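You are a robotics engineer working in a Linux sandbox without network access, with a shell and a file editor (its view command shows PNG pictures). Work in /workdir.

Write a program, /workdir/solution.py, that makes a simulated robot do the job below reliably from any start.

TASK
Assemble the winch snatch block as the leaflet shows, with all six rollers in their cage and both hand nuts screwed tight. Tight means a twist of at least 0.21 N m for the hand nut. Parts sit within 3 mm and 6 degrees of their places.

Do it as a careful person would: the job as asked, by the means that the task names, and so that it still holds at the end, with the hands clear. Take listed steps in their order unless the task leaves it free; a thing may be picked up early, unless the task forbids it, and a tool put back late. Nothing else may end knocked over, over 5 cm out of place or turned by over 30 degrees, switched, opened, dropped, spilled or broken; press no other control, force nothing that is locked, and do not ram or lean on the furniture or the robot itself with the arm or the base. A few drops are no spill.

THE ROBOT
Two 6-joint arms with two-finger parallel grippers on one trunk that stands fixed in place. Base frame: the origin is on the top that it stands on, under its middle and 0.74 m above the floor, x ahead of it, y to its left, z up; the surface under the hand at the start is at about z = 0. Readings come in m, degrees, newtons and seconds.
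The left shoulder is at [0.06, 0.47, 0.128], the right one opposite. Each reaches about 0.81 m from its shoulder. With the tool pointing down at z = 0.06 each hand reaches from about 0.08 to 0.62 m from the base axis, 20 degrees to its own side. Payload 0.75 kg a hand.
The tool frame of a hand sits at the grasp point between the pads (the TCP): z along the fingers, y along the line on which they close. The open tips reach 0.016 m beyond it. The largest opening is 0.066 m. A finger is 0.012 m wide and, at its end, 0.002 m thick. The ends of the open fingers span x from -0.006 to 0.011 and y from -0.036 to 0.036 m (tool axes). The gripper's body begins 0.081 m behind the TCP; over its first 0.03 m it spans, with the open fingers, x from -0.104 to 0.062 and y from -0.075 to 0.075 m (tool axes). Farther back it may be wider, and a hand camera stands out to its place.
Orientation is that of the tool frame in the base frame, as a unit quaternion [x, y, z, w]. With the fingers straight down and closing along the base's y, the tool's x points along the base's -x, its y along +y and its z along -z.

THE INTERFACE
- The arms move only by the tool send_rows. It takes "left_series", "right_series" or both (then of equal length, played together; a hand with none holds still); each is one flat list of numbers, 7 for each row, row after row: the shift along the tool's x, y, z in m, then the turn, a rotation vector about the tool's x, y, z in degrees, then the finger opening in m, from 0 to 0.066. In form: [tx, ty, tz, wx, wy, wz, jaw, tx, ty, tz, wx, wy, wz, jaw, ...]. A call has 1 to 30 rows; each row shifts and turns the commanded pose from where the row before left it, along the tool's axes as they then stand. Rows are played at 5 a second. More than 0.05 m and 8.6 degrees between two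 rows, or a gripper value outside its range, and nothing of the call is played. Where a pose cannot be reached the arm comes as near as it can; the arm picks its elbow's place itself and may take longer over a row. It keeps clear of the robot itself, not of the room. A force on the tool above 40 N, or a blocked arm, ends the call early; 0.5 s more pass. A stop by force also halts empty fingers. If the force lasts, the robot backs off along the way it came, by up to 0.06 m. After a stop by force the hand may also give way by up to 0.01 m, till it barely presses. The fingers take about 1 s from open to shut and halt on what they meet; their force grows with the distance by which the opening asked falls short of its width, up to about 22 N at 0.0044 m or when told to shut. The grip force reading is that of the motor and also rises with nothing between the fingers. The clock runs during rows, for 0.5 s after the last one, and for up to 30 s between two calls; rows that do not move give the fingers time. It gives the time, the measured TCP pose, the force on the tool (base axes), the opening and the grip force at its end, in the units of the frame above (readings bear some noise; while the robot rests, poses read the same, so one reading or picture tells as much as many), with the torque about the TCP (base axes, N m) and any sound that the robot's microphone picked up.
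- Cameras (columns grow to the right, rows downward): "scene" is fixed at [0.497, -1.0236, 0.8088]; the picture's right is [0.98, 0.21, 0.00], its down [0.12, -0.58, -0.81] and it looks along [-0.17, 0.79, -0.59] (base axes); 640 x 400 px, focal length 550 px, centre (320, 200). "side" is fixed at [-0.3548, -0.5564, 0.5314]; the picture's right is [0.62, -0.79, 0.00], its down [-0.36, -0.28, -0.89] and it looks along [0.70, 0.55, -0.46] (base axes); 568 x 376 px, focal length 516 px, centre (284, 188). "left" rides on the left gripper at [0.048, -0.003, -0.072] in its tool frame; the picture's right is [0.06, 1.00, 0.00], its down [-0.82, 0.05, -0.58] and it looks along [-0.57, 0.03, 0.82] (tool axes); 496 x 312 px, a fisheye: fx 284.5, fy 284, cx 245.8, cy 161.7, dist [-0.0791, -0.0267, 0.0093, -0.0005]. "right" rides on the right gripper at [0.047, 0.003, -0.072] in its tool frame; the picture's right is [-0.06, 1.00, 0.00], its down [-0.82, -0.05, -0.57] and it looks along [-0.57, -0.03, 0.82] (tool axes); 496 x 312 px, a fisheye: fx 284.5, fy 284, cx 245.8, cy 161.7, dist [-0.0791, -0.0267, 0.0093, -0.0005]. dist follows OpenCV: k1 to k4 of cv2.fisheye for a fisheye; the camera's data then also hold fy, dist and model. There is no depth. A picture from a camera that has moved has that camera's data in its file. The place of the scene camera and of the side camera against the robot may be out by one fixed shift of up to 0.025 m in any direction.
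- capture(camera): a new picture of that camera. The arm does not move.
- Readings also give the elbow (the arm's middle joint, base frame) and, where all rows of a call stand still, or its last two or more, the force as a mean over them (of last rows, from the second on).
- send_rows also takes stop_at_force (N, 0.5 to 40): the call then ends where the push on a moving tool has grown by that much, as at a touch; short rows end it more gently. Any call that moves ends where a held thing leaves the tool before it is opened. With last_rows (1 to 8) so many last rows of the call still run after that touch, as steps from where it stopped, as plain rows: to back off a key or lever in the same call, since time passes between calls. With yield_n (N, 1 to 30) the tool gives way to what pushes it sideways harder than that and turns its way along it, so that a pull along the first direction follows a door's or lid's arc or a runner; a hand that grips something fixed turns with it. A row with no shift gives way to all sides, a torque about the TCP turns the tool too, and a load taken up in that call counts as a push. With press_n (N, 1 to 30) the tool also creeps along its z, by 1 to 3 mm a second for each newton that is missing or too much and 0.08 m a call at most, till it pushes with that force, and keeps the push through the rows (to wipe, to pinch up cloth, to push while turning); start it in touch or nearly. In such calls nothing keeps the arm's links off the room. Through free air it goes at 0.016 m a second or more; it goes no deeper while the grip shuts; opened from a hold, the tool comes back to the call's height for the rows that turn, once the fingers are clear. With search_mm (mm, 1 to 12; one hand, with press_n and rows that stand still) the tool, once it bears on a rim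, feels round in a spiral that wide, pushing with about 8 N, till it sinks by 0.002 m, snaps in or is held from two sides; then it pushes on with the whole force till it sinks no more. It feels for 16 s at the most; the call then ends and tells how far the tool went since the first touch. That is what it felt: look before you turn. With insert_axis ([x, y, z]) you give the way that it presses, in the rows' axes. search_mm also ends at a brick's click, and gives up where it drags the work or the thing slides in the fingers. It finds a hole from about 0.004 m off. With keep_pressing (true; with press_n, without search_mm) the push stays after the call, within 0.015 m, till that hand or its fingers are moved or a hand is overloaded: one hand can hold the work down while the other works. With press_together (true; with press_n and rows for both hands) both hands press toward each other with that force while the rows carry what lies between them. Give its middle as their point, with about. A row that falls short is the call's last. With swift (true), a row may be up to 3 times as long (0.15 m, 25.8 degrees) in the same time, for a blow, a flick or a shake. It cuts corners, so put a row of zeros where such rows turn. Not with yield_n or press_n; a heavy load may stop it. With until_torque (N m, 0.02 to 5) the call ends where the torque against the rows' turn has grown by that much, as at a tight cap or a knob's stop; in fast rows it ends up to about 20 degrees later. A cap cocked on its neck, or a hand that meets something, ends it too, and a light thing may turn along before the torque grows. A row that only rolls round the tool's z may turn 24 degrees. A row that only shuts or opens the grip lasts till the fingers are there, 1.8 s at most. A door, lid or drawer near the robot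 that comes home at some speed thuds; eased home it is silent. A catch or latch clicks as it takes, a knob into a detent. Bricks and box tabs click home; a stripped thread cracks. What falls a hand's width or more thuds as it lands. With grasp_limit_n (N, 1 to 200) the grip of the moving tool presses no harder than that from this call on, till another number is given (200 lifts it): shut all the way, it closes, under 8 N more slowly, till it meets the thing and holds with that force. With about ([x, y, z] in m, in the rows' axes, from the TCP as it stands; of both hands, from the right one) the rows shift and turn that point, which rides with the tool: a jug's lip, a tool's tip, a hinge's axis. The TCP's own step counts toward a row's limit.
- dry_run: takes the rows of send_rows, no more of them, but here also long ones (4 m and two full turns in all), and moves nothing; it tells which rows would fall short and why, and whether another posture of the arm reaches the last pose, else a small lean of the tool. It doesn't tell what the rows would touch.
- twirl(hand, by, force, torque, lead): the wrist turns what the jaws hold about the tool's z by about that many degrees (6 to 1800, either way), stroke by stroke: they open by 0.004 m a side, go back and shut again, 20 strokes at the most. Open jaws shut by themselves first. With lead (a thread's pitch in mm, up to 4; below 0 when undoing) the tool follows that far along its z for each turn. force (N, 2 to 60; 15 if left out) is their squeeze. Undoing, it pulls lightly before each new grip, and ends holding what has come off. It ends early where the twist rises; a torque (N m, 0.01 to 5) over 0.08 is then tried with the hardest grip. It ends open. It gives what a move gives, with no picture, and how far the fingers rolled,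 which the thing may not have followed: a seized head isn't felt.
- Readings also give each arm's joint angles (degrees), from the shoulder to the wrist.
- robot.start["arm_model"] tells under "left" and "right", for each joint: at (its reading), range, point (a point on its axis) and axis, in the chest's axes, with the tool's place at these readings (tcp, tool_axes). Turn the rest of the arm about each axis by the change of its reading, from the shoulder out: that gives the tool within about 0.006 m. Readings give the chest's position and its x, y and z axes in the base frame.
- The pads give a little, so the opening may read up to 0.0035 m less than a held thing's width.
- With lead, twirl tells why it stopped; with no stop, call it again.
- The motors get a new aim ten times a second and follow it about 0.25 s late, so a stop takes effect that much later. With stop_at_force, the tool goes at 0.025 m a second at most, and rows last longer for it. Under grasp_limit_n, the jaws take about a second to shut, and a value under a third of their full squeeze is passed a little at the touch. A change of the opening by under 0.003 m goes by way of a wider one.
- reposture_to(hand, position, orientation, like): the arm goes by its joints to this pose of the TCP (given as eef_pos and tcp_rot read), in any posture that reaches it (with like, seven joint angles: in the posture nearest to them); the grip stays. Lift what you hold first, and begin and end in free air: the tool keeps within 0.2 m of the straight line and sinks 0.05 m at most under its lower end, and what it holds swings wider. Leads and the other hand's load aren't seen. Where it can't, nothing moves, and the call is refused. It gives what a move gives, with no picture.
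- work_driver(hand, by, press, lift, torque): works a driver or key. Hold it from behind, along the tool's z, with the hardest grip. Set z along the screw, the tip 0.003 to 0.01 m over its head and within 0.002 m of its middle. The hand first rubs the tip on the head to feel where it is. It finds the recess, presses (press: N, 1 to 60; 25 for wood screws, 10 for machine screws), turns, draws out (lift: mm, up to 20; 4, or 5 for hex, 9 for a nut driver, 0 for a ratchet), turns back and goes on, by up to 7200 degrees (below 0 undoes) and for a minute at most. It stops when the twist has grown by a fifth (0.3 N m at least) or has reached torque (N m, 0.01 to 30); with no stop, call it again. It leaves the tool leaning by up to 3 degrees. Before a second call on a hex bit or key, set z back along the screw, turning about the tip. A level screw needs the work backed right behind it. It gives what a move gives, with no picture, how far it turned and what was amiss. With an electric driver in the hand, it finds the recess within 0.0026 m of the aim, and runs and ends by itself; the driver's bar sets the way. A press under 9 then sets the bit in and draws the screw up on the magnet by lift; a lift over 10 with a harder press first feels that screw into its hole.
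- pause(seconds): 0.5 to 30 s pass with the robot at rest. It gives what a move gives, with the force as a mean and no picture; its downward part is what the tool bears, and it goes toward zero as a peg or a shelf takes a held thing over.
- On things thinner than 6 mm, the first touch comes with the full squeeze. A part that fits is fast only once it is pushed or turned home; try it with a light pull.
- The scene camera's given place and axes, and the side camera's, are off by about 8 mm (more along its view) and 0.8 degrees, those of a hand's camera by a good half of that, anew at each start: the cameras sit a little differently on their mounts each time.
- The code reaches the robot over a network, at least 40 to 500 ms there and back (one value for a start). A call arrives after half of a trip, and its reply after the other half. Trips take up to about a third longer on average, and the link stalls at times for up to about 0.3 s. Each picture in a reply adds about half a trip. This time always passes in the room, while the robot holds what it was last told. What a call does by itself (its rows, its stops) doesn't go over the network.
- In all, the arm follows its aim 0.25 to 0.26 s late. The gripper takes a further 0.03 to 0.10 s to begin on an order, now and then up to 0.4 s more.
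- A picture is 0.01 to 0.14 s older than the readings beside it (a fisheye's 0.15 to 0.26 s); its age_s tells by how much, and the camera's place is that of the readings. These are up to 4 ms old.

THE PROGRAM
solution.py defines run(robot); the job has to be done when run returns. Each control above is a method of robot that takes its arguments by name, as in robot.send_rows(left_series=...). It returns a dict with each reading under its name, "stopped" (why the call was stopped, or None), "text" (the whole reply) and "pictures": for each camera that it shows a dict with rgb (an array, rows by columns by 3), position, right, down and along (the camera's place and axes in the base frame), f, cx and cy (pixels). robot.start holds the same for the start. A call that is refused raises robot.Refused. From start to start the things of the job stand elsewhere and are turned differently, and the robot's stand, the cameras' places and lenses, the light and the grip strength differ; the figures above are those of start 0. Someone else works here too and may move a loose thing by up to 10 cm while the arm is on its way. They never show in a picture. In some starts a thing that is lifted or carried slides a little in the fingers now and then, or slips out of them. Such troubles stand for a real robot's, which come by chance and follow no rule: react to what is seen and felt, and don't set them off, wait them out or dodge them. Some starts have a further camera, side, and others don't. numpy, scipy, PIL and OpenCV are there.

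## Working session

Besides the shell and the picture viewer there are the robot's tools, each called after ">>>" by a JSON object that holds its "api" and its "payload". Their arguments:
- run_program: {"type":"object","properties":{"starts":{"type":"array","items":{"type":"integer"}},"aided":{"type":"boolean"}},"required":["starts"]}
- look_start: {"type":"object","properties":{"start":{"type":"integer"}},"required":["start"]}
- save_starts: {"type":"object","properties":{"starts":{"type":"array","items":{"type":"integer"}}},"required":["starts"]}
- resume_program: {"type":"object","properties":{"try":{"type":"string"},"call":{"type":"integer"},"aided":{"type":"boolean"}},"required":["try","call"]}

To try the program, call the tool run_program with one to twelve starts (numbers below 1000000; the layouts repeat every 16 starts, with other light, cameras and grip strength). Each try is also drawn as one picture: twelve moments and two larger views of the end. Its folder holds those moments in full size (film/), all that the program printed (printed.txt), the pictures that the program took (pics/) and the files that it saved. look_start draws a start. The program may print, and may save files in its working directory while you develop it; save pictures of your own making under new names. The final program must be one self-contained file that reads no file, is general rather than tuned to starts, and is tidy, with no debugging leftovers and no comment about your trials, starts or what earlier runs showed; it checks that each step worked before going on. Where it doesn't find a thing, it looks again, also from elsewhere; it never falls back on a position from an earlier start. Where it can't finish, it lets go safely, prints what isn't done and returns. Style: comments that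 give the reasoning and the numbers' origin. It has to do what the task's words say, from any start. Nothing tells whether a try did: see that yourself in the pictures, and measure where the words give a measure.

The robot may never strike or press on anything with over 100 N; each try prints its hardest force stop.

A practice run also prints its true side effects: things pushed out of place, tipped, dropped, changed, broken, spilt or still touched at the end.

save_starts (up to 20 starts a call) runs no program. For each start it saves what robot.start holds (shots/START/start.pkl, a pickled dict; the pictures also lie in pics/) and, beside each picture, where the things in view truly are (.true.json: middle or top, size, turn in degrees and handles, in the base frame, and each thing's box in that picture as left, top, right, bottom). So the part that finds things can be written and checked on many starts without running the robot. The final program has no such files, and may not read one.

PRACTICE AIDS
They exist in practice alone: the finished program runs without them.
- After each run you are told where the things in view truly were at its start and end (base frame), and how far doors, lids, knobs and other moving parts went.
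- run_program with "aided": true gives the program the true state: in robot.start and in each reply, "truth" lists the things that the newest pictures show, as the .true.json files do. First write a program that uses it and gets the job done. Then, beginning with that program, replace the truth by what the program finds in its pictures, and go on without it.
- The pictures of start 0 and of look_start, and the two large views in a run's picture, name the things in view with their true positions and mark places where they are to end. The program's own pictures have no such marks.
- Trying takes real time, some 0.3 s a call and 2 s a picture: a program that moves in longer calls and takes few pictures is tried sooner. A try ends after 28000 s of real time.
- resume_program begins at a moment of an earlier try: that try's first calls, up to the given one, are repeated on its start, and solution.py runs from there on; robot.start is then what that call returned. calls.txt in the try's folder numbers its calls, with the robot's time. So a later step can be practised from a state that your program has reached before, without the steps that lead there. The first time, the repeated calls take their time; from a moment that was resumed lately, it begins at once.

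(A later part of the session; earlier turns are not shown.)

```bash
cd /workdir && cat dev/src/80_build.py
```

```text
# ------------------------------------------------------------------------- the assembly

class Step(NamedTuple):
    """One part's way into the block; all heights count from the lower cheek's underside."""
    shape: Shape
    seat: tuple           # where it comes to rest
    gate: float           # the height at which the fit becomes close
    tips: float = 0       # the fingertips stay above this; the part falls the rest of the way
    guides: tuple = ()    # the parts, loose themselves, that it has to be centred on


EASY_REACH = 530    # from a shoulder; an upright hand can rise to 150 mm there
STUD_TOP = 63
THREAD_START = 52   # a nut slides freely over a stud's tip down to here
NUT_HOME = 43       # and bears on the upper cheek here,
PITCH = 1.5         # six turns later
# A quick turn into the stop would prise the fingers off and shove the block, so the last
# 70 degrees are left to slow steps.
FREE_RUN = (THREAD_START - NUT_HOME) / PITCH * 2 * np.pi - 70 * DEG
# The wrist's friction makes up 0.05 N m of a reading, so this is about 0.32 N m on the nut:
# half as much again as is asked for. From 0.45 N m on, the nut prises the fingers apart.
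TIGHT = 0.37
STEPS = [
    Step(WASHER, (0, 0, 8), 41, 13),
    Step(SHEAVE, (0, 0, 12), 17),
    Step(RACE, (0, 0, 12), 41),
    Step(CAGE, (0, 0, 12), 34, 34, (RACE, SHEAVE)),
    *(Step(ROLLER, tuple(polar(22.4, a, 14)), 34, 35, (RACE, SHEAVE, CAGE)) for a in PRONGS - 30 * DEG),
    Step(WASHER, (0, 0, 34), 41, 34),
    Step(BUSH, (*STUD_2, 8), 41),
    Step(EYE, (*STUD_2, 8), 38, 22, (BUSH,)),
    Step(UPPER_CHEEK, (0, 0, 38), 43),
    *(Step(NUT, (*stud, THREAD_START), STUD_TOP) for stud in STUDS),
]
PLAY = {SHEAVE: 3, CAGE: 0.6, ROLLER: np.inf, EYE: 1.2}   # off their seats; rollers go with the cage
# Where to aim in one attempt after another, in the hand's axes. The camera looks aslant
# along x, which makes that the less certain direction.
RETRY_AIMS = [(0, 0), (0, 0), (-0.9, 0), (0.9, 0), (0, -0.9), (0, 0.9), (-1.7, 0), (1.7, 0)]


class Assembler(Handler):
    """Builds the block."""

    def __init__(self, robot):
        super().__init__(robot)
        self.screwed = collections.Counter()   # how far each nut has been turned

    # ---- keeping track of the block

    def draw_near(self):
        """Slides the lower cheek in if a stud is too far out for an upright hand to work over it.

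        At 1.1 kg the cheek is beyond an arm's payload, so it is not lifted.
        """
        cheek = self.block[0]
        for _ in range(3):
            studs = [cheek.pose @ pose((*stud, 0)) for stud in STUDS]
            reaches = [self.nearest_arm(stud).polar(stud)[0] for stud in studs]
            far, options = int(np.argmax(reaches)), []
            if reaches[far] < EASY_REACH + 15:
                return
            for arm, roll in itertools.product(self.arms, (-90 * DEG, 90 * DEG)):
                radius, bearing = arm.polar(studs[far])[:2]
                hand, pull = arm.from_polar(radius, bearing, 24, roll), polar(EASY_REACH - radius, bearing)
                # The cheek swivels in the grip, such that the other stud stays about in line.
                along = studs[1][:3, 3] - studs[0][:3, 3] + (pull if far else -pull)
                drawn = (pose(studs[far][:3, 3] + pull, rot_z(np.arctan2(along[1], along[0])))
                         @ pose((-STUDS[far][0], 0, 0)))
                room = clearance(apply(drawn, LOWER_CHEEK.edges[:, :3]), self.others(cheek), 30)
                cost = (length(pull) - room) / 5 + 50 * (not arm.linkage.reaches(hand)) + self.whim()
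                options.append((cost, arm, hand, pull))
            _, arm, hand, pull = min(options, key=first)
            note("draw", cheek, [], arm.side, pull, reaches)
            arm.jaw = 40
            self.travel(arm, raised(hand, 65))
            arm.approach(raised(hand, 42))
            cheek.support = 0   # from here on its place is unknown
            self.close_on(arm, cheek, hand, 16)
            # The arm gives by some 8 mm before the cheek slides.
            arm.follow(arm.way([pose(pull * (1 + 8 / length(pull))) @ arm.plan], 4))
            arm.fingers(40)
            self.free_hands()
            self.find_block()

    def study_cheek(self):
        """Looks at the lower cheek from close by, so that the calibration is best there."""
        self.draw_near()
        cheek, views = self.block[0], []
        arm = self.nearest_arm(cheek.pose)
        radius, bearing = arm.polar(cheek.pose @ pose((30, 0, 0)))[:2]
        for roll, height in ((-120, 85), (-40, 110), (40, 85), (120, 110)):
            hand = arm.from_polar(min(radius, 530), bearing, height, roll * DEG)
            if rating(arm, hand, (OPEN,), ()) < np.inf and self.allowed(arm, hand):
                self.travel(arm, hand)
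                views.append(arm.look())
                self.track_block(views[-1])
        self.scenes.append((views, [cheek]))
        calibrate_finely(self.arms, self.scenes)
        note("cheek", cheek, views)

    def seat(self, step):
        """Where the step's part belongs, as the block stands now."""
        frame = self.block[0].pose
        guides = [part for part in self.block if part.shape in step.guides]
        if step.shape is ROLLER:
            frame = pose(frame[:3, 3], rot_z(yaw_of(guides[-1].pose)))
        stud = apply(frame, (*(STUD_2 if step.shape is EYE else MAIN_STUD), 0))
        shift = np.mean([part.position - stud for part in guides] or [np.zeros(3)], axis=0)
        return pose(shift * (1, 1, 0)) @ frame @ pose(step.seat)

    def in_block(self, part):
        """A part's pose in the lower cheek's frame."""
        return inverse(self.block[0].pose) @ part.pose

    def fit_seated(self, part, step, view, others):
        """Fits a seated part to a picture, no farther off its seat than its fit allows."""
        freedom = spread(0.7, 1, 1, 5) if step.shape is EYE else spread(0.3, 0.01, 0.01, 5)
        refine(part, [view], freedom, others, (3, 1.5))
        local = self.in_block(part)
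        aside = local[:2, 3] - step.seat[:2]
        local[:2, 3] -= aside * max(0, 1 - PLAY.get(step.shape, 0.25) / (length(aside) + 1e-9))
        part.pose = self.block[0].pose @ local
        return part.support

    def track_block(self, view, guides=(), newcomer=None):
        """Updates the block's pose, as every touch may shift it, and those of the guides."""
        others = self.block + [newcomer] * bool(newcomer)
        support = locate(self.block, view, others, (4, 4, 0), spread(2, 0.05, 0.02, 2))
        note("block", others, [view])
        if support < FAINT:
            raise Setback("the block is not where it was")
        for part, step in zip(self.block[1:], STEPS):
            if part.shape in guides:
                self.fit_seated(part, step, view, others)
                note("guide", None, [], part.shape.name, part.support, pz(self.in_block(part)))

    def find_block(self):
        """Seeks the block as a whole, first round its last place and then all over the bench."""
        seats = [(LOWER_CHEEK, (0, 0, 0))] + [step[:2] for step in STEPS[:len(self.block) - 1]]
        whole = Shape("block", [shape.edges + (*seat, 0, 0, 0, 0) for shape, seat in seats],
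                      [row + (x, y, 0, 0, z, z) for shape, (x, y, z) in seats for row in shape.tubes],
                      360, (0,))
        for search in (lambda: self.look_round(self.block[0].pose), lambda: Search(self.survey())):
            for found in search().find(whole, 1, self.loose, 0.3):
                note("refound", None, [], found.support, pz(found.pose))
                if found.support > 0.3:
                    carry(self.block, found.pose)
                    self.block[0].support = found.support
                    return
        raise Setback("the block is not to be seen")

    # ---- putting a part in

    def check_load(self, arm, view, knocked):
        """Measures how the part lies in the fingers; a knock may have tilted or raised it."""
        part = arm.load
        part.pose = view.hand @ arm.held
        slid = copy.copy(part)
        refine(part, [view], spread(1, 2, 3, 3) if knocked else spread(1, 0.3, 0.3, 3),
               self.block, (6, 3, 2))
        locate([slid], view, self.block, (3, 3, 12), spread(3, 4, 4, 5))
        note("held", part, [view], arm.opening, slid.support, twist_between(arm.held, inverse(view.hand) @ slid.pose) / (1, 1, 1, DEG, DEG, DEG))
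        # Only a shift across the picture is to be believed; a slide of 5 mm makes some 7 pixels.
        here, there = (view.outline(part.shape.edges, fit.pose)[1] for fit in (part, slid))
        far = length(there - here).mean() > 6.5
        if arm.opening < 3 or part.support < max(FAINT, 0.7 * slid.support * far):
            raise Setback(f"the {part.shape.name} has slipped")
        arm.held = inverse(view.hand) @ part.pose

    def clear_seat(self, step, part):
        """Moves aside what stands where the part will go; the eye juts out over the bench."""
        placed = Part(step.shape, self.seat(step))
        for other in self.loose:
            if other is not part and any(placed.covers(apply(other.pose, (x, y, 0)), radius + 3)
                                         for x, y, _, radius, *_ in other.shape.tubes):
                self.relocate(other, self.nearest_arm(placed.pose), [placed])

    def install(self, step):
        # A part that was lost over the block may have dropped into its very seat.
        if self.setbacks and self.missing(step.shape):
            part, heights = self.inspect(self.nearest_arm(self.seat(step)), step)
            if heights[0] > max(0.4, 0.8 * heights.max()):
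                self.block.append(part)
                return
        part = self.take(step.shape)
        self.clear_seat(step, part)
        leans = np.array([0, -12, 12] if step.shape in (RACE, ROLLER, BUSH, EYE) else [0]) * DEG
        arm = self.fetch(part, raised(self.seat(step), 10), leans)
        hold = inverse(arm.held)
        # The part is let go at this height; where it can, it is pressed 1 mm onto its seat.
        end = max(step.seat[2] - 1, step.tips + 5 * np.sin(tilt_of(hold)) - hold[2, 3])
        place = raised(self.seat(step), end - step.seat[2])
        best = self.best_allowed(arm, self.placings(arm, part, hold, place))
        if not best:
            raise Setback(f"there is no room to put the {part.shape.name} in")
        arm.held = inverse(best[1]) @ place

        def hand_at(height):
            return raised(self.seat(step), height - step.seat[2]) @ inverse(arm.held)

        def sight(knocked=False):
            view = arm.look()
            self.check_load(arm, view, knocked)
            self.track_block(view, step.guides, part)

        self.travel(arm, hand_at(STUD_TOP + 30))
        arm.approach(hand_at(STUD_TOP + 9))
        if step.gate < STUD_TOP:
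            sight()
            arm.lower(hand_at(step.gate + 10), pace=8)
        # The arm is too soft sideways to slide a part that bears on an edge, so it lifts it and
        # tries again after a new picture. Each knock may tilt the part in the fingers.
        gripped, through = arm.held, min(end + 5.5, (max(end, step.seat[2]) + step.gate) / 2)
        for attempt, aside in enumerate(RETRY_AIMS):
            sight(knocked=attempt > 0)
            if tilt_of(inverse(gripped) @ arm.held) > 9 * DEG:
                break
            if arm.lower(hand_at(step.gate - 5) @ pose((*aside, 0)), pace=3) < 2:
                arm.lower(hand_at(end) @ pose((*aside, 0)), steering=0.15)
            note("SHORT", None, [], part.shape.name, attempt, (arm.hand @ arm.held)[2, 3] - self.block[0].position[2], end)
            if arm.miss(hand_at(through))[2] > 0:
                self.release(arm, 5)
                self.block.append(self.confirm(arm, step, part))
                self.loose.remove(part)
                return
            arm.rise(10)
        raise Setback(f"the {part.shape.name} does not go in")

    def inspect(self, arm, step):
        """Looks at a seat, from more sides while in doubt.

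        Gives the part as it would sit there, and the support for its being 0, 3, 6... mm higher.
        """
        radius, bearing = arm.polar(self.seat(step) @ pose((40 * (step.shape in (EYE, UPPER_CHEEK)), 0, 0)))[:2]
        heights, rows = np.arange(0, step.gate - step.seat[2] + 4, 3), []
        part, roll, arm.jaw = Part(step.shape, self.seat(step)), arm.polar(arm.plan)[3], OPEN
        for turn in np.array([0, 50, 100, -50, -100]) * DEG:
            hand = arm.from_polar(radius, bearing, 85, roll + turn)
            if abs(roll + turn) > FULL_ROLL or not self.route(arm, hand)[1]:
                continue
            self.travel(arm, hand)
            view, part.pose = arm.look(), self.seat(step)
            self.track_block(view, step.guides, part)
            trials = [Part(step.shape, self.seat(step) @ pose(axes=rot_z(yaw * DEG)))
                      for yaw in ((0, -4, 4) if step.shape in (EYE, CAGE) else (0,))]
            part = max(trials, key=lambda trial: self.fit_seated(trial, step, view, self.block))
            # Edges that the part would hide speak against it, if they show.
            covered, bare = (np.concatenate([edge_equations(view, other, bodies, 1.5, 0)[1]
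                                             for other in self.block])
                             for bodies in (self.block + [part], self.block))
            showing = (bare.sum() - covered.sum()) / (len(bare) - len(covered) + 20)
            rows.append([part.support - max(0, showing - 0.3)]
                        + [refine(Part(step.shape, raised(part.pose, height)), [view],
                                  spread(0.05, 0.5, 0.5, 5), self.block, (3, 1.5)) for height in heights[1:]])
            supports = np.mean(rows, axis=0)
            note("SEATED", [part] + self.block, [view], pz(self.in_block(part)), showing, 100 * supports)
            if supports[0] > max(0.42, 0.8 * supports.max()):
                break
        return part, np.mean(rows or [0 * heights], axis=0)

    def confirm(self, arm, step, part):
        """Checks that a part which was let go has reached its seat; gives it as it sits there."""
        seated, heights = self.inspect(arm, step)
        if heights.max() < FAINT:
            raise Setback(f"the {part.shape.name} is not to be seen in its seat")
        if heights[0] > max(SEEN, 0.8 * heights.max()):
            return seated
        # Pictures from above tell heights poorly, so the fingertips feel for it, and push it home.
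        width, holds = GRIPS[step.shape]
        hands = [seated.pose @ raised(hold, step.shape.height - hold[2, 3]) for hold in holds]
        options = [(rating(other, raised(hand, 4), (width - 5.5,), self.others(part)), hand, other)
                   for other in self.arms for hand in hands]
        _, hand, arm = min(options, key=first)
        arm.jaw = width - 5.5
        self.travel(arm, raised(hand, 75 - step.seat[2]))
        left = arm.lower(raised(hand, -1), pace=3, free=60 - step.gate) - 1
        note("PRESSED", None, [], left)
        arm.rise(TRAVEL - arm.hand[2, 3])
        if left > 3.5:   # it is taken out again from where it has stuck
            part.pose, part.evidence, self.handled = raised(seated.pose, left), 1.0, None
            raise Setback(f"the {part.shape.name} has stuck above its seat")
        return seated

    # ---- turning a part that is in

    def sight_seated(self, arm, part, freedom):
        view = arm.look()
        self.track_block(view)
        if refine(part, [view], freedom, self.block, (6, 3, 1.5)) < FAINT:
            raise Setback(f"the {part.shape.name} is not to be seen in the block")
        note("turning", part, [view], pz(self.in_block(part)))

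    def align_eye(self):
        """Centres the eye's shank between the pins, which leave it some 5 degrees either way."""
        eye = self.block[-1]
        arm = self.nearest_arm(eye.pose)
        width, holds = turning_grip(8, 44, (0, 180, -30, 30, 150, 210))
        for _ in range(4):
            askew = yaw_of(self.in_block(eye))
            if abs(askew) < 2.5 * DEG:
                return
            hands = [pose(eye.position, rot_z(yaw_of(eye.pose))) @ hold for hold in holds]
            best = self.best_allowed(arm, ((rating(arm, hand, (width, width + 12), self.others(eye))
                                            + i // 2 + self.whim(), hand) for i, hand in enumerate(hands)))
            if not best:
                break
            arm.jaw = width + 12
            self.travel(arm, raised(best[1], 60))
            arm.approach(raised(best[1], 20))
            self.close_on(arm, eye, best[1], width)
            arm.roll(-askew)
            arm.fingers(width + 12)
            arm.rise(60)
            eye.pose = eye.pose @ pose(axes=rot_z(-askew / 2))
            self.sight_seated(arm, eye, spread(0.7, 0.5, 1, 5))
        raise Setback("the eye stays askew")

    def strokes(self, arm, nut):
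        """The longest run of grips round a nut that there is room for, in clockwise order."""
        width, holds = GRIPS[NUT]
        hands = sorted((raised(nut.pose @ hold, 2) for hold in holds), key=lambda h: -arm.polar(h)[3])

        def has_room(hand):
            return (abs(arm.linkage.readings_at(hand)[5]) < FULL_ROLL - 5 * DEG
                    and clearance(apply(hand, hand_points(width + 14)), ()) > 3)

        runs = [list(run) for fits, run in itertools.groupby(hands, has_room) if fits]
        return max(runs, key=len, default=[])

    def tighten(self, index):
        """Screws a nut of the block down stroke by stroke, with a look at it before each."""
        nut, width = self.block[index], GRIPS[NUT][0]
        arm = self.nearest_arm(nut.pose)
        for stroke in range(60):
            hands = self.strokes(arm, nut)
            if len(hands) < 2:
                raise Setback("there is no room to turn the hand nut")
            arm.jaw = width + 14
            if stroke:
                arm.roll(arm.polar(hands[0])[3] - arm.polar(arm.plan)[3])
            else:
                self.travel(arm, raised(hands[0], 35))
                arm.approach(raised(hands[0], 18))
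            hold = inverse(nut.pose) @ hands[0]
            self.sight_seated(arm, nut, spread(0.1, 1, 0.02, 10))
            self.close_on(arm, nut, nut.pose @ hold, width)
            start = arm.q[5]
            sweep = min((len(hands) - 1) * NUT.period, FULL_ROLL - start)
            quick = np.clip(FREE_RUN - self.screwed[nut], 0, sweep)
            try:
                if quick:
                    arm.roll(-quick, until_torque=0.3)
                tight = self.feel_home(arm, sweep - quick)
            except Setback:
                self.screwed[nut] = FREE_RUN   # it has met resistance early; go slowly from now on
                raise
            finally:
                angle = arm.q[5] - start
                nut.pose = nut.pose @ pose((0, 0, -PITCH * angle / (2 * np.pi)), rot_z(-angle))
                self.screwed[nut] += angle
            arm.fingers(width + 14)
            arm.rise(18)
            if tight:
                self.sight_seated(arm, nut, spread(0.1, 1, 0.02, 10))
                if self.in_block(nut)[2, 3] > NUT_HOME + 3:
                    raise Setback("the hand nut binds above the upper cheek")
                return
        raise Setback("the hand nut does not run down")

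    def feel_home(self, arm, sweep):
        """Turns the gripped nut on in small steps; tells whether it became tight in this sweep.

        Once the nut bears, the twist grows by 0.012 N m a degree. If a weak grip begins to give
        way before the full twist, 0.3 N m as read still leaves the nut over what is asked for.
        """
        twist, narrowest, step = 0.0, arm.opening, 2 * DEG
        while sweep > 0:
            arm.roll(-step)
            sweep, narrowest = sweep - step, min(narrowest, arm.opening)
            # A single reading is noisy by 0.03 N m, so two in a row have to agree.
            held, twist = min(twist, arm.twist), arm.twist
            step = np.clip(min((TIGHT - twist) / 0.025 * DEG, sweep), 1.5 * DEG, 10 * DEG)
            note("twist", None, [], arm.q[5] / DEG, twist, arm.opening)
            if held > (0.3 if arm.opening > narrowest + 0.6 else TIGHT):
                return True
            if arm.opening > narrowest + 1.2:
                break
        return False

    # ---- the whole job

    def take(self, shape):
        """A loose part of this shape; if none is known, the bench is surveyed afresh."""
        if not any(part.shape.upright is shape for part in self.loose):
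            self.restock(Search(self.survey(self.dice.uniform(-12, 12))))
        parts = [part for part in self.loose if part.shape.upright is shape]
        if not parts:
            raise Setback(f"no {shape.name} is to be seen")
        return max(parts, key=lambda part: part.evidence)

    def free_hands(self):
        """Lifts both hands clear, and stands on the bench what they still carry."""
        for arm in self.arms:
            if arm.load:
                arm.load.pose = arm.hand @ arm.held
                arm.fingers(0)
                if arm.opening < 3:
                    arm.load = None
            if not arm.load and not arm.jaw:
                arm.fingers(arm.opening + 8)
            if arm.hand[2, 3] < TRAVEL - 10:
                arm.rise(TRAVEL - arm.hand[2, 3])
            if arm.load:
                self.set_down(arm, self.nearest_arm(self.block[0].pose))
            arm.jaw = OPEN

    def recover(self):
        """After a setback, looks afresh for whatever may have moved."""
        self.free_hands()
        if self.block and self.block[0].support < FAINT:
            self.find_block()
        if self.handled in self.loose:
            self.loose.remove(self.handled)
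            self.restock(self.look_round(self.handled.pose))

    def persist(self, task):
        """Does a task, with up to seven more attempts after setbacks."""
        for self.setbacks in itertools.count():
            try:
                if self.setbacks:
                    self.recover()
                return task()
            except Setback as setback:
                note("SETBACK", None, [], setback)
                if self.setbacks == 7:
                    raise

    def tasks(self):
        """The job's tasks, each with the words for it."""
        yield "find the parts", self.take_stock
        yield "measure the lower cheek", self.study_cheek
        for step in STEPS:
            yield f"put in the {step.shape.name}", functools.partial(self.install, step)
            if step.shape is EYE:
                yield "centre the eye", self.align_eye
            if step.shape is NUT:
                yield "tighten the hand nut", functools.partial(self.tighten, -1)
        # The second nut draws the upper cheek down, which may ease the first.
        yield "check the first nut", functools.partial(self.tighten, -2)

    def withdraw(self):
        self.handled = None
        self.free_hands()
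        for arm in self.arms:
            self.park(arm)


def run(robot):
    assembler = Assembler(robot)
    tasks = list(assembler.tasks())
    try:
        while tasks:
            assembler.persist(tasks[0][1])
            tasks.pop(0)
        print("The snatch block is assembled, and both hand nuts are tight.")
    except Setback as setback:
        print(f"Stopped, as {setback}. Not done: {', '.join(map(first, tasks))}.")
    try:
        assembler.persist(assembler.withdraw)
    except Setback as setback:
        print(f"The hands could not be withdrawn, as {setback}.")
```

```bash
cd /workdir && cat dev/h_base.py dev/h_asm.py; ls; ls dev
```

```text
import pickle, sys, time, types, os
np.set_printoptions(precision=2,suppress=True,linewidth=200)
LOG=open('log.txt','w',buffering=1); NPIC=[0]; CALLS=[0]
_vi=View.__init__
def _vinit(self,arm,picture):
    _vi(self,arm,picture); self.n=NPIC[0]; NPIC[0]+=1; self.png=cv2.imencode('.png',np.ascontiguousarray(picture['rgb'][...,::-1]))[1]
    pickle.dump(dict(side=arm.side,reply={k:v for k,v in arm.reply.items() if k not in('pictures','text')},pic={k:v for k,v in picture.items() if k!='rgb'},png=self.png,errors=arm.linkage.errors,mount=arm.mount),open(f'view{self.n:03d}.pkl','wb'))
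View.__init__=_vinit
def fmt(x):
    if isinstance(x,(float,np.floating)): return f'{x:.2f}'
    if isinstance(x,(list,tuple,np.ndarray)): return '['+' '.join(f'{v:.1f}' if isinstance(v,(float,np.floating)) else fmt(v) for v in x)+']'
    return str(x)
def pz(f): return fmt(f[:3,3])+fmt(np.r_[rotvec(f[:3,:3]@rot_z(-yaw_of(f)))[:2],yaw_of(f)]/DEG)
NOTES=[]
def note(what,part,views,*more):
    parts=[] if part is None else part if isinstance(part,list) else [part]
    t=f'c{CALLS[0]} {what} '+(f'v{views[-1].n} ' if views else '')
    for p in parts[:1]: t+=f'{p.shape.name} s{p.support:.2f} {pz(p.pose)} '+(f'inhand {pz(inverse(views[-1].hand)@p.pose)} ' if views and what in('closed','fit','lifted','held') else '')
    print(t+' '.join(map(fmt,more)),file=LOG)
    NOTES.append((CALLS[0],what,[v.n for v in views],[(p.shape.name,p.pose.copy()) for p in parts])); pickle.dump(NOTES,open('notes.pkl','wb'))
class Counting:
    def __init__(s,r): s.r=r; s.start=r.start; s.Refused=r.Refused
    def __getattr__(s,n):
        f=getattr(s.r,n)
        def g(**k):
            CALLS[0]+=1; r=f(**k)
            if n=='dry_run':
                if "body" in r['text']: print(f'c{CALLS[0]} dry',r['text'][:120],file=LOG)
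                return r
            if n=='capture' and 'truth' in r: pickle.dump(r['truth'],open(f'truth{NPIC[0]:03d}.pkl','wb'))
            if r.get('stopped') or 'out of reach' in r.get('text','') or n=='twirl' or 'sound' in r.get('text','').lower() or 'heard' in r.get('text','').lower():
                print(f'c{CALLS[0]} !!',n,r.get('stopped'),'|',' / '.join(l for l in r['text'].split('\n') if not l.startswith(('left_','right_','chest')))[:500],file=LOG)
            return r
        return g
SHAPES={v.name:v for v in list(globals().values()) if isinstance(v,Shape)}
for v in LYING.values(): v.name='lying '+v.name; SHAPES[v.name]=v
def save_state(b,tag):
    P=lambda L:[(p.shape.name,p.pose,p.support,p.evidence) for p in L]
    d=dict(arms=[({k:v for k,v in a.__dict__.items() if k not in('robot','linkage','reply','load')},a.linkage.__dict__) for a in b.arms],trays=P(b.trays),loose=P(b.loose),block=P(b.block),calls=CALLS[0],npic=NPIC[0])
    pickle.dump(d,open(f'state_{tag}.pkl','wb')); print(f'c{CALLS[0]} STATE {tag} cpu {time.process_time():.0f}',file=LOG)
def load_state(cls,robot,path):
    d=pickle.load(open(path,'rb')); b=cls.__new__(cls); b.robot=robot; b.arms=[]; b.scenes=[]; b.doubts=[]; b.setbacks=0; b.handled=None; b.screwed=collections.Counter(); b.dice=np.random.default_rng(0); CALLS[0]=d['calls']; NPIC[0]=d['npic']
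    for ad,ld in d['arms']:
        a=Arm.__new__(Arm); a.__dict__.update(ad); a.robot=robot; a.load=None; a.linkage=Linkage.__new__(Linkage); a.linkage.__dict__.update(ld); a.reply={}; b.arms.append(a)
    for k in('trays','loose','block'):
        L=[]
        for n,f,su,ev in d[k]: p=Part(SHAPES[n],f); p.support=su; p.evidence=ev; L.append(p)
        setattr(b,k,L)
    return b
real_run=run
def run(robot):
    import traceback
    try: main(robot)
    except Exception: traceback.print_exc(file=LOG); print('HARNESS CAUGHT',traceback.format_exc().split('\n')[-2])
TRACE=open('trace.pkl','wb',buffering=0); _sd=Arm._play
def _send2(self,aims,**k):
    try: _sd(self,aims,**k)
    finally: pickle.dump((CALLS[0],self.side,self.linkage.joints(self.aim),self.q,self.hand,self.reply[self.side+'_wrist_force'],self.opening,bool(self.load)),TRACE)
Arm._play=_send2
_ps=Assembler.persist; NT=[0]
def _persist(self,task):
    _ps(self,task); save_state(self,'stock' if not NT[0] else f't{NT[0]}'); NT[0]+=1
Assembler.persist=_persist
def main(robot):
    pickle.dump(robot.start,open('start.pkl','wb'))
    real_run(Counting(robot))
__pycache__
dev
mont.py
pics
py
runs
shots
solution.py
start0
v
an_ctl.py
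arm_jointff.py
arm_sense_old.py
ba0.pkl
ba0.py
base0.py
build.sh
fing0.py
fitlag.py
h_asm.py
h_base.py
h_ctl.py
h_ik.py
h_nut.py
h_pick.py
h_state.py
h_survey.py
kin0.py
lg.sh
lib.py
mock.py
off.py
pics.py
plot.py
sb.sh
showlog.py
src
sub.py
tr.py
tru.py
var.py
vis0.py
withstate.sh
```

```bash
cd /workdir
cat dev/lg.sh dev/sb.sh; ls runs | grep 022; dev/lg.sh 022_start29 700 760 | cut -c1-220; echo; dev/lg.sh 022_start44 405 470 | cut -c1-220
```

```text
#!/bin/bash
# lg.sh RUN from to : compact log between calls
python3 - "$@" <<'P'
import sys,re,glob
f=glob.glob('/workdir/runs/'+sys.argv[1])[0]+'/log.txt'; a,b=int(sys.argv[2]),int(sys.argv[3]); out='';last=''
for l in open(f):
    m=re.match(r'c(\d+) (\S+) (.*)',l)
    if not m or not a<=int(m[1])<=b or m[2]=='found': continue
    if m[2] in('lower','settle') and m[2]==last: out+=' '+m[3]
    else: out+='\n'+l.rstrip()[:170]
    last=m[2]
print(re.sub(r'(\] -?\d+)\.\d\d',r'\1',out))
P
#!/bin/bash
# sb.sh NNN : setbacks of a batch
for d in /workdir/runs/$1_*; do echo "== ${d##*/}"; grep -E "SETB|!!|Trace|PRESSED|Error" $d/log.txt | grep -v "SETBACK the [a-z]* arm stopped" | cut -c1-130 | awk '{k=$0; sub(/^c[0-9]+ /,"",k); if(k==p){n++} else {if(n)print "   (x"n" more)"; n=0; print}; p=k} END{if(n)print "   (x"n" more)"}' | head -16; done
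022_start1
022_start16
022_start20
022_start29
022_start35
022_start38
022_start41
022_start42
022_start44
022_start46
022_start47
022_start7

c700 pick roller s0.41 [193.6 -119.4 0.2][0.0 0.0 -0.2] right 11.50 375.71 12.00
c705 sighted v95 roller s0.61 [193.7 -119.4 0.1][0.0 -0.0 -0.3] 36
c706 lower [-0.8 2.6 -10.9] 6 [-0.3 0.7 -3.4] 5 [-0.1 0.4 -0.1] 5
c709 sighted v96 roller s0.60 [194.1 -119.3 -0.1][0.0 0.0 0.9] 30
c711 lower [0.1 -0.3 -13.7] 4 [0.2 -0.2 -9.6] 4 [0.4 -0.1 -5.2] 5 [-0.3 0.2 -2.0] 4 [0.3 0.4 0.3] 4
c716 closed [-2.4 0.0 -9.5][0.2 11.7 -74.9] 10
c722 lower [-1.8 1.9 -9.0] 4 [-1.5 1.4 0.9] 3
c724 held v97 roller s0.27 [311.1 76.3 71.4][0.5 -0.7 2.7] inhand [-2.0 0.2 -9.5][0.2 11.7 -59.9] 10 0.39 [1.3 -0.6 -12.5 -0.5 -2.6 0.2]
c724 SETBACK the roller has slipped
c731 lower [-0.4 4.1 -33.6] 4 [-0.1 2.7 -26.3] 3 [0.6 0.7 -22.3] 3 [-0.2 0.3 -20.7] 4 [-0.6 0.3 -17.4] 3 [0.0 0.2 -14.8] 3 [-0.1 0.1 -11.1] 4 [0.5 -0.1 -8.1] 5 [-0.2 -0.2 -7.8] 6 [-1.7 -0.3 -7.9] 10
c742 setdown roller s0.27 [151.1 32.7 -0.1][-0.0 -0.5 16.1] -0


c405 lower [0.2 0.5 -8.9] 3 [0.5 0.6 -5.5] 4 [-0.3 0.2 -3.4] 5 [-0.7 -0.1 0.2] 4 [-0.3 -0.5 -3.3] 4 [-0.4 -0.4 -0.4] 4
c410 SHORT cage 0 22.34 21.97
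c416 block v58 lower cheek s0.59 [385.5 123.6 -0.1][-0.0 0.0 -110.7]
c416 guide sheave 0.70 [0.5 1.2 12.0][0.0 -0.0 -0.0]
c416 guide inner race 0.61 [0.0 -0.2 12.0][0.0 -0.0 0.0]
c416 SEATED v58 cage s0.70 [386.0 123.3 11.9][-0.0 0.0 -110.1] [0.1 0.6 12.0][0.0 -0.0 0.6] 0 [70.0 62.5 29.9 20.6 21.8 18.6 15.1 15.0 20.1]
c416 STATE t5 cpu 54
c418 pick roller s0.68 [499.2 -27.1 0.2][0.0 -0.0 0.2] left 11.26 663.98 24.00
c421 sighted v59 roller s0.88 [499.5 -27.3 0.3][0.0 -0.0 0.1] 72
c422 lower [-0.1 3.1 -1.6] 2 [1.2 -0.1 2.8] 0
c424 sighted v60 roller s0.89 [499.5 -27.1 0.2][-0.0 -0.0 -0.8] 42
c426 lower [1.8 0.1 -9.5] -1 [-2.6 0.2 -16.6] -2
c427 SETBACK the fingers met something on their way round the roller
c457 pick roller s0.71 [498.5 131.2 -0.1][0.0 -0.0 -0.5] left 9.46 554.00 0.00
c462 sighted v66 roller s0.63 [498.8 131.2 -0.0][0.0 -0.0 -0.6] 20
c463 lower [-0.6 4.3 -14.1] 3 [0.3 0.2 -4.8] 4 [-0.0 -0.8 0.4] 2
c466 sighted v67 roller s0.81 [498.4 131.1 0.0][0.0 0.0 -1.3] 75
c468 lower [0.7 0.1 -12.6] 2 [-0.9 0.4 -10.7] 3 [-0.4 0.2 -6.2] 3
```

```bash
cd /workdir && for d in runs/022_start*; do echo "== $d"; python3 - $d <<'P'
import sys,re
L=open(sys.argv[1]+'/log.txt').read().split('\n')
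# print the last twist values before each STATE
buf=[]
for l in L:
    if ' twist ' in l:
        w=l.split(); buf.append((float(w[2]),float(w[3]),float(w[4])))
    if 'STATE' in l and buf:
        print(l.split()[2], len(buf), ' '.join(f'{a:.0f}:{b:.2f}/{c:.1f}' for a,b,c in buf[:1]+buf[-5:])); buf=[]
P
done
```

```text
== runs/022_start1
t18 14 76:0.02/29.0 -123:0.16/29.0 -115:0.31/29.0 -112:0.28/29.0 -109:0.40/29.0 -107:0.41/29.0
t20 13 136:0.11/29.0 -111:0.21/29.0 -104:0.27/29.0 -100:0.28/29.0 -98:0.49/29.0 -96:0.50/29.0
t21 5 -153:0.28/29.0 -153:0.28/29.0 -151:0.38/29.0 -148:0.25/29.3 -144:0.46/29.5 -143:0.43/29.7
== runs/022_start16
t18 17 61:0.02/28.8 -127:0.27/28.8 -124:0.42/28.8 -122:0.34/28.8 -121:0.45/28.8 -119:0.49/28.8
t20 11 51:0.03/28.8 110:0.13/28.8 120:0.14/28.8 128:0.35/28.8 130:0.40/28.8 131:0.41/28.8
t21 2 -119:0.40/28.8 -119:0.40/28.8 -117:0.44/29.0
== runs/022_start20
t18 14 70:0.04/28.9 -127:0.31/29.1 -125:0.33/29.1 -124:0.35/29.1 -122:0.38/29.1 -121:0.39/29.1
t20 13 63:0.08/29.1 -143:0.14/29.1 -135:0.34/29.1 -133:0.37/29.1 -133:0.39/29.1 -131:0.40/29.1
t21 3 -120:0.33/29.1 -120:0.33/29.1 -119:0.40/29.1 -118:0.47/29.1
== runs/022_start29
t18 13 57:0.04/28.9 -149:0.15/29.1 -140:0.20/29.1 -134:0.37/28.9 -133:0.42/28.9 -131:0.43/28.9
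t20 12 63:0.08/29.1 125:0.16/28.9 -144:0.16/29.1 -136:0.29/29.1 -134:0.39/29.1 -132:0.45/29.1
t21 3 -131:0.37/28.9 -131:0.37/28.9 -130:0.45/28.9 -129:0.44/28.9
== runs/022_start35
t18 14 59:0.06/28.8 -138:0.15/28.8 -130:0.27/28.8 -126:0.35/28.8 -125:0.38/28.8 -123:0.39/28.8
t20 14 52:0.09/28.8 -145:0.20/28.8 -139:0.36/28.8 -138:0.36/28.8 -136:0.40/28.8 -135:0.42/28.8
t21 3 -123:0.36/28.8 -123:0.36/28.8 -122:0.44/28.8 -121:0.50/28.8
== runs/022_start38
t18 15 78:0.04/28.9 -113:0.31/28.9 -110:0.36/28.9 -108:0.37/28.9 -107:0.42/28.9 -106:0.45/28.9
t20 13 89:0.10/28.9 -118:0.12/28.9 -109:0.20/29.3 -102:0.36/29.3 -101:0.40/28.9 -99:0.46/28.9
t21 4 -152:0.36/28.9 -152:0.36/28.9 -151:0.37/28.9 -149:0.47/28.9 -148:0.42/29.3
== runs/022_start41
t18 14 85:0.09/29.0 -112:0.20/29.0 -105:0.33/29.0 -103:0.34/29.0 -102:0.40/29.0 -101:0.40/29.0
t20 13 95:0.08/29.0 -154:0.09/29.0 -145:0.24/29.0 -140:0.36/29.0 -139:0.43/29.0 -138:0.47/29.0
t21 3 -147:0.33/29.0 -147:0.33/29.0 -145:0.41/29.0 -144:0.40/29.0
== runs/022_start42
t18 18 72:0.11/28.9 -115:0.37/28.9 -114:0.41/28.9 -112:0.37/28.9 -111:0.44/28.9 -110:0.44/28.9
t20 13 64:0.13/28.9 -143:0.11/28.9 -133:0.26/28.9 -129:0.33/28.9 -128:0.41/28.9 -126:0.42/28.9
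t21 2 -155:0.44/28.9 -155:0.44/28.9 -154:0.48/28.9
== runs/022_start44
t18 13 89:0.04/28.9 -117:0.07/28.9 -107:0.15/28.9 -99:0.31/28.9 -97:0.43/28.9 -95:0.48/28.9
t20 14 78:0.02/28.9 -119:0.23/28.9 -114:0.36/28.9 -113:0.32/28.9 -111:0.47/28.9 -110:0.42/28.9
t21 2 -139:0.38/28.9 -139:0.38/28.9 -138:0.43/28.9
== runs/022_start46
t18 14 76:0.09/28.8 -123:0.27/28.8 -119:0.31/28.8 -117:0.30/28.8 -114:0.40/28.8 -113:0.44/28.8
t20 14 63:0.08/28.8 -133:0.27/28.8 -130:0.34/28.8 -128:0.36/28.8 -126:0.43/28.8 -125:0.50/28.8
t21 2 -159:0.38/28.8 -159:0.38/28.8 -157:0.40/28.8
== runs/022_start47
t18 14 66:0.14/28.9 -133:0.25/28.9 -128:0.32/28.9 -126:0.28/28.9 -122:0.43/28.9 -121:0.46/28.9
t20 13 59:0.01/28.9 -149:0.05/28.9 -139:0.29/28.9 -136:0.32/28.9 -134:0.42/28.9 -133:0.47/28.9
t21 2 -122:0.38/28.9 -122:0.38/28.9 -121:0.45/28.9
== runs/022_start7
t18 15 55:0.11/28.8 -139:0.29/28.8 -136:0.37/28.8 -134:0.33/28.8 -133:0.41/28.8 -131:0.42/28.8
t20 12 -49:0.06/28.8 21:0.08/29.1 30:0.28/29.1 34:0.36/29.1 35:0.49/29.1 37:0.44/29.1
t21 3 -133:0.24/29.1 -133:0.24/29.1 -128:0.43/29.1 -127:0.53/29.1
```

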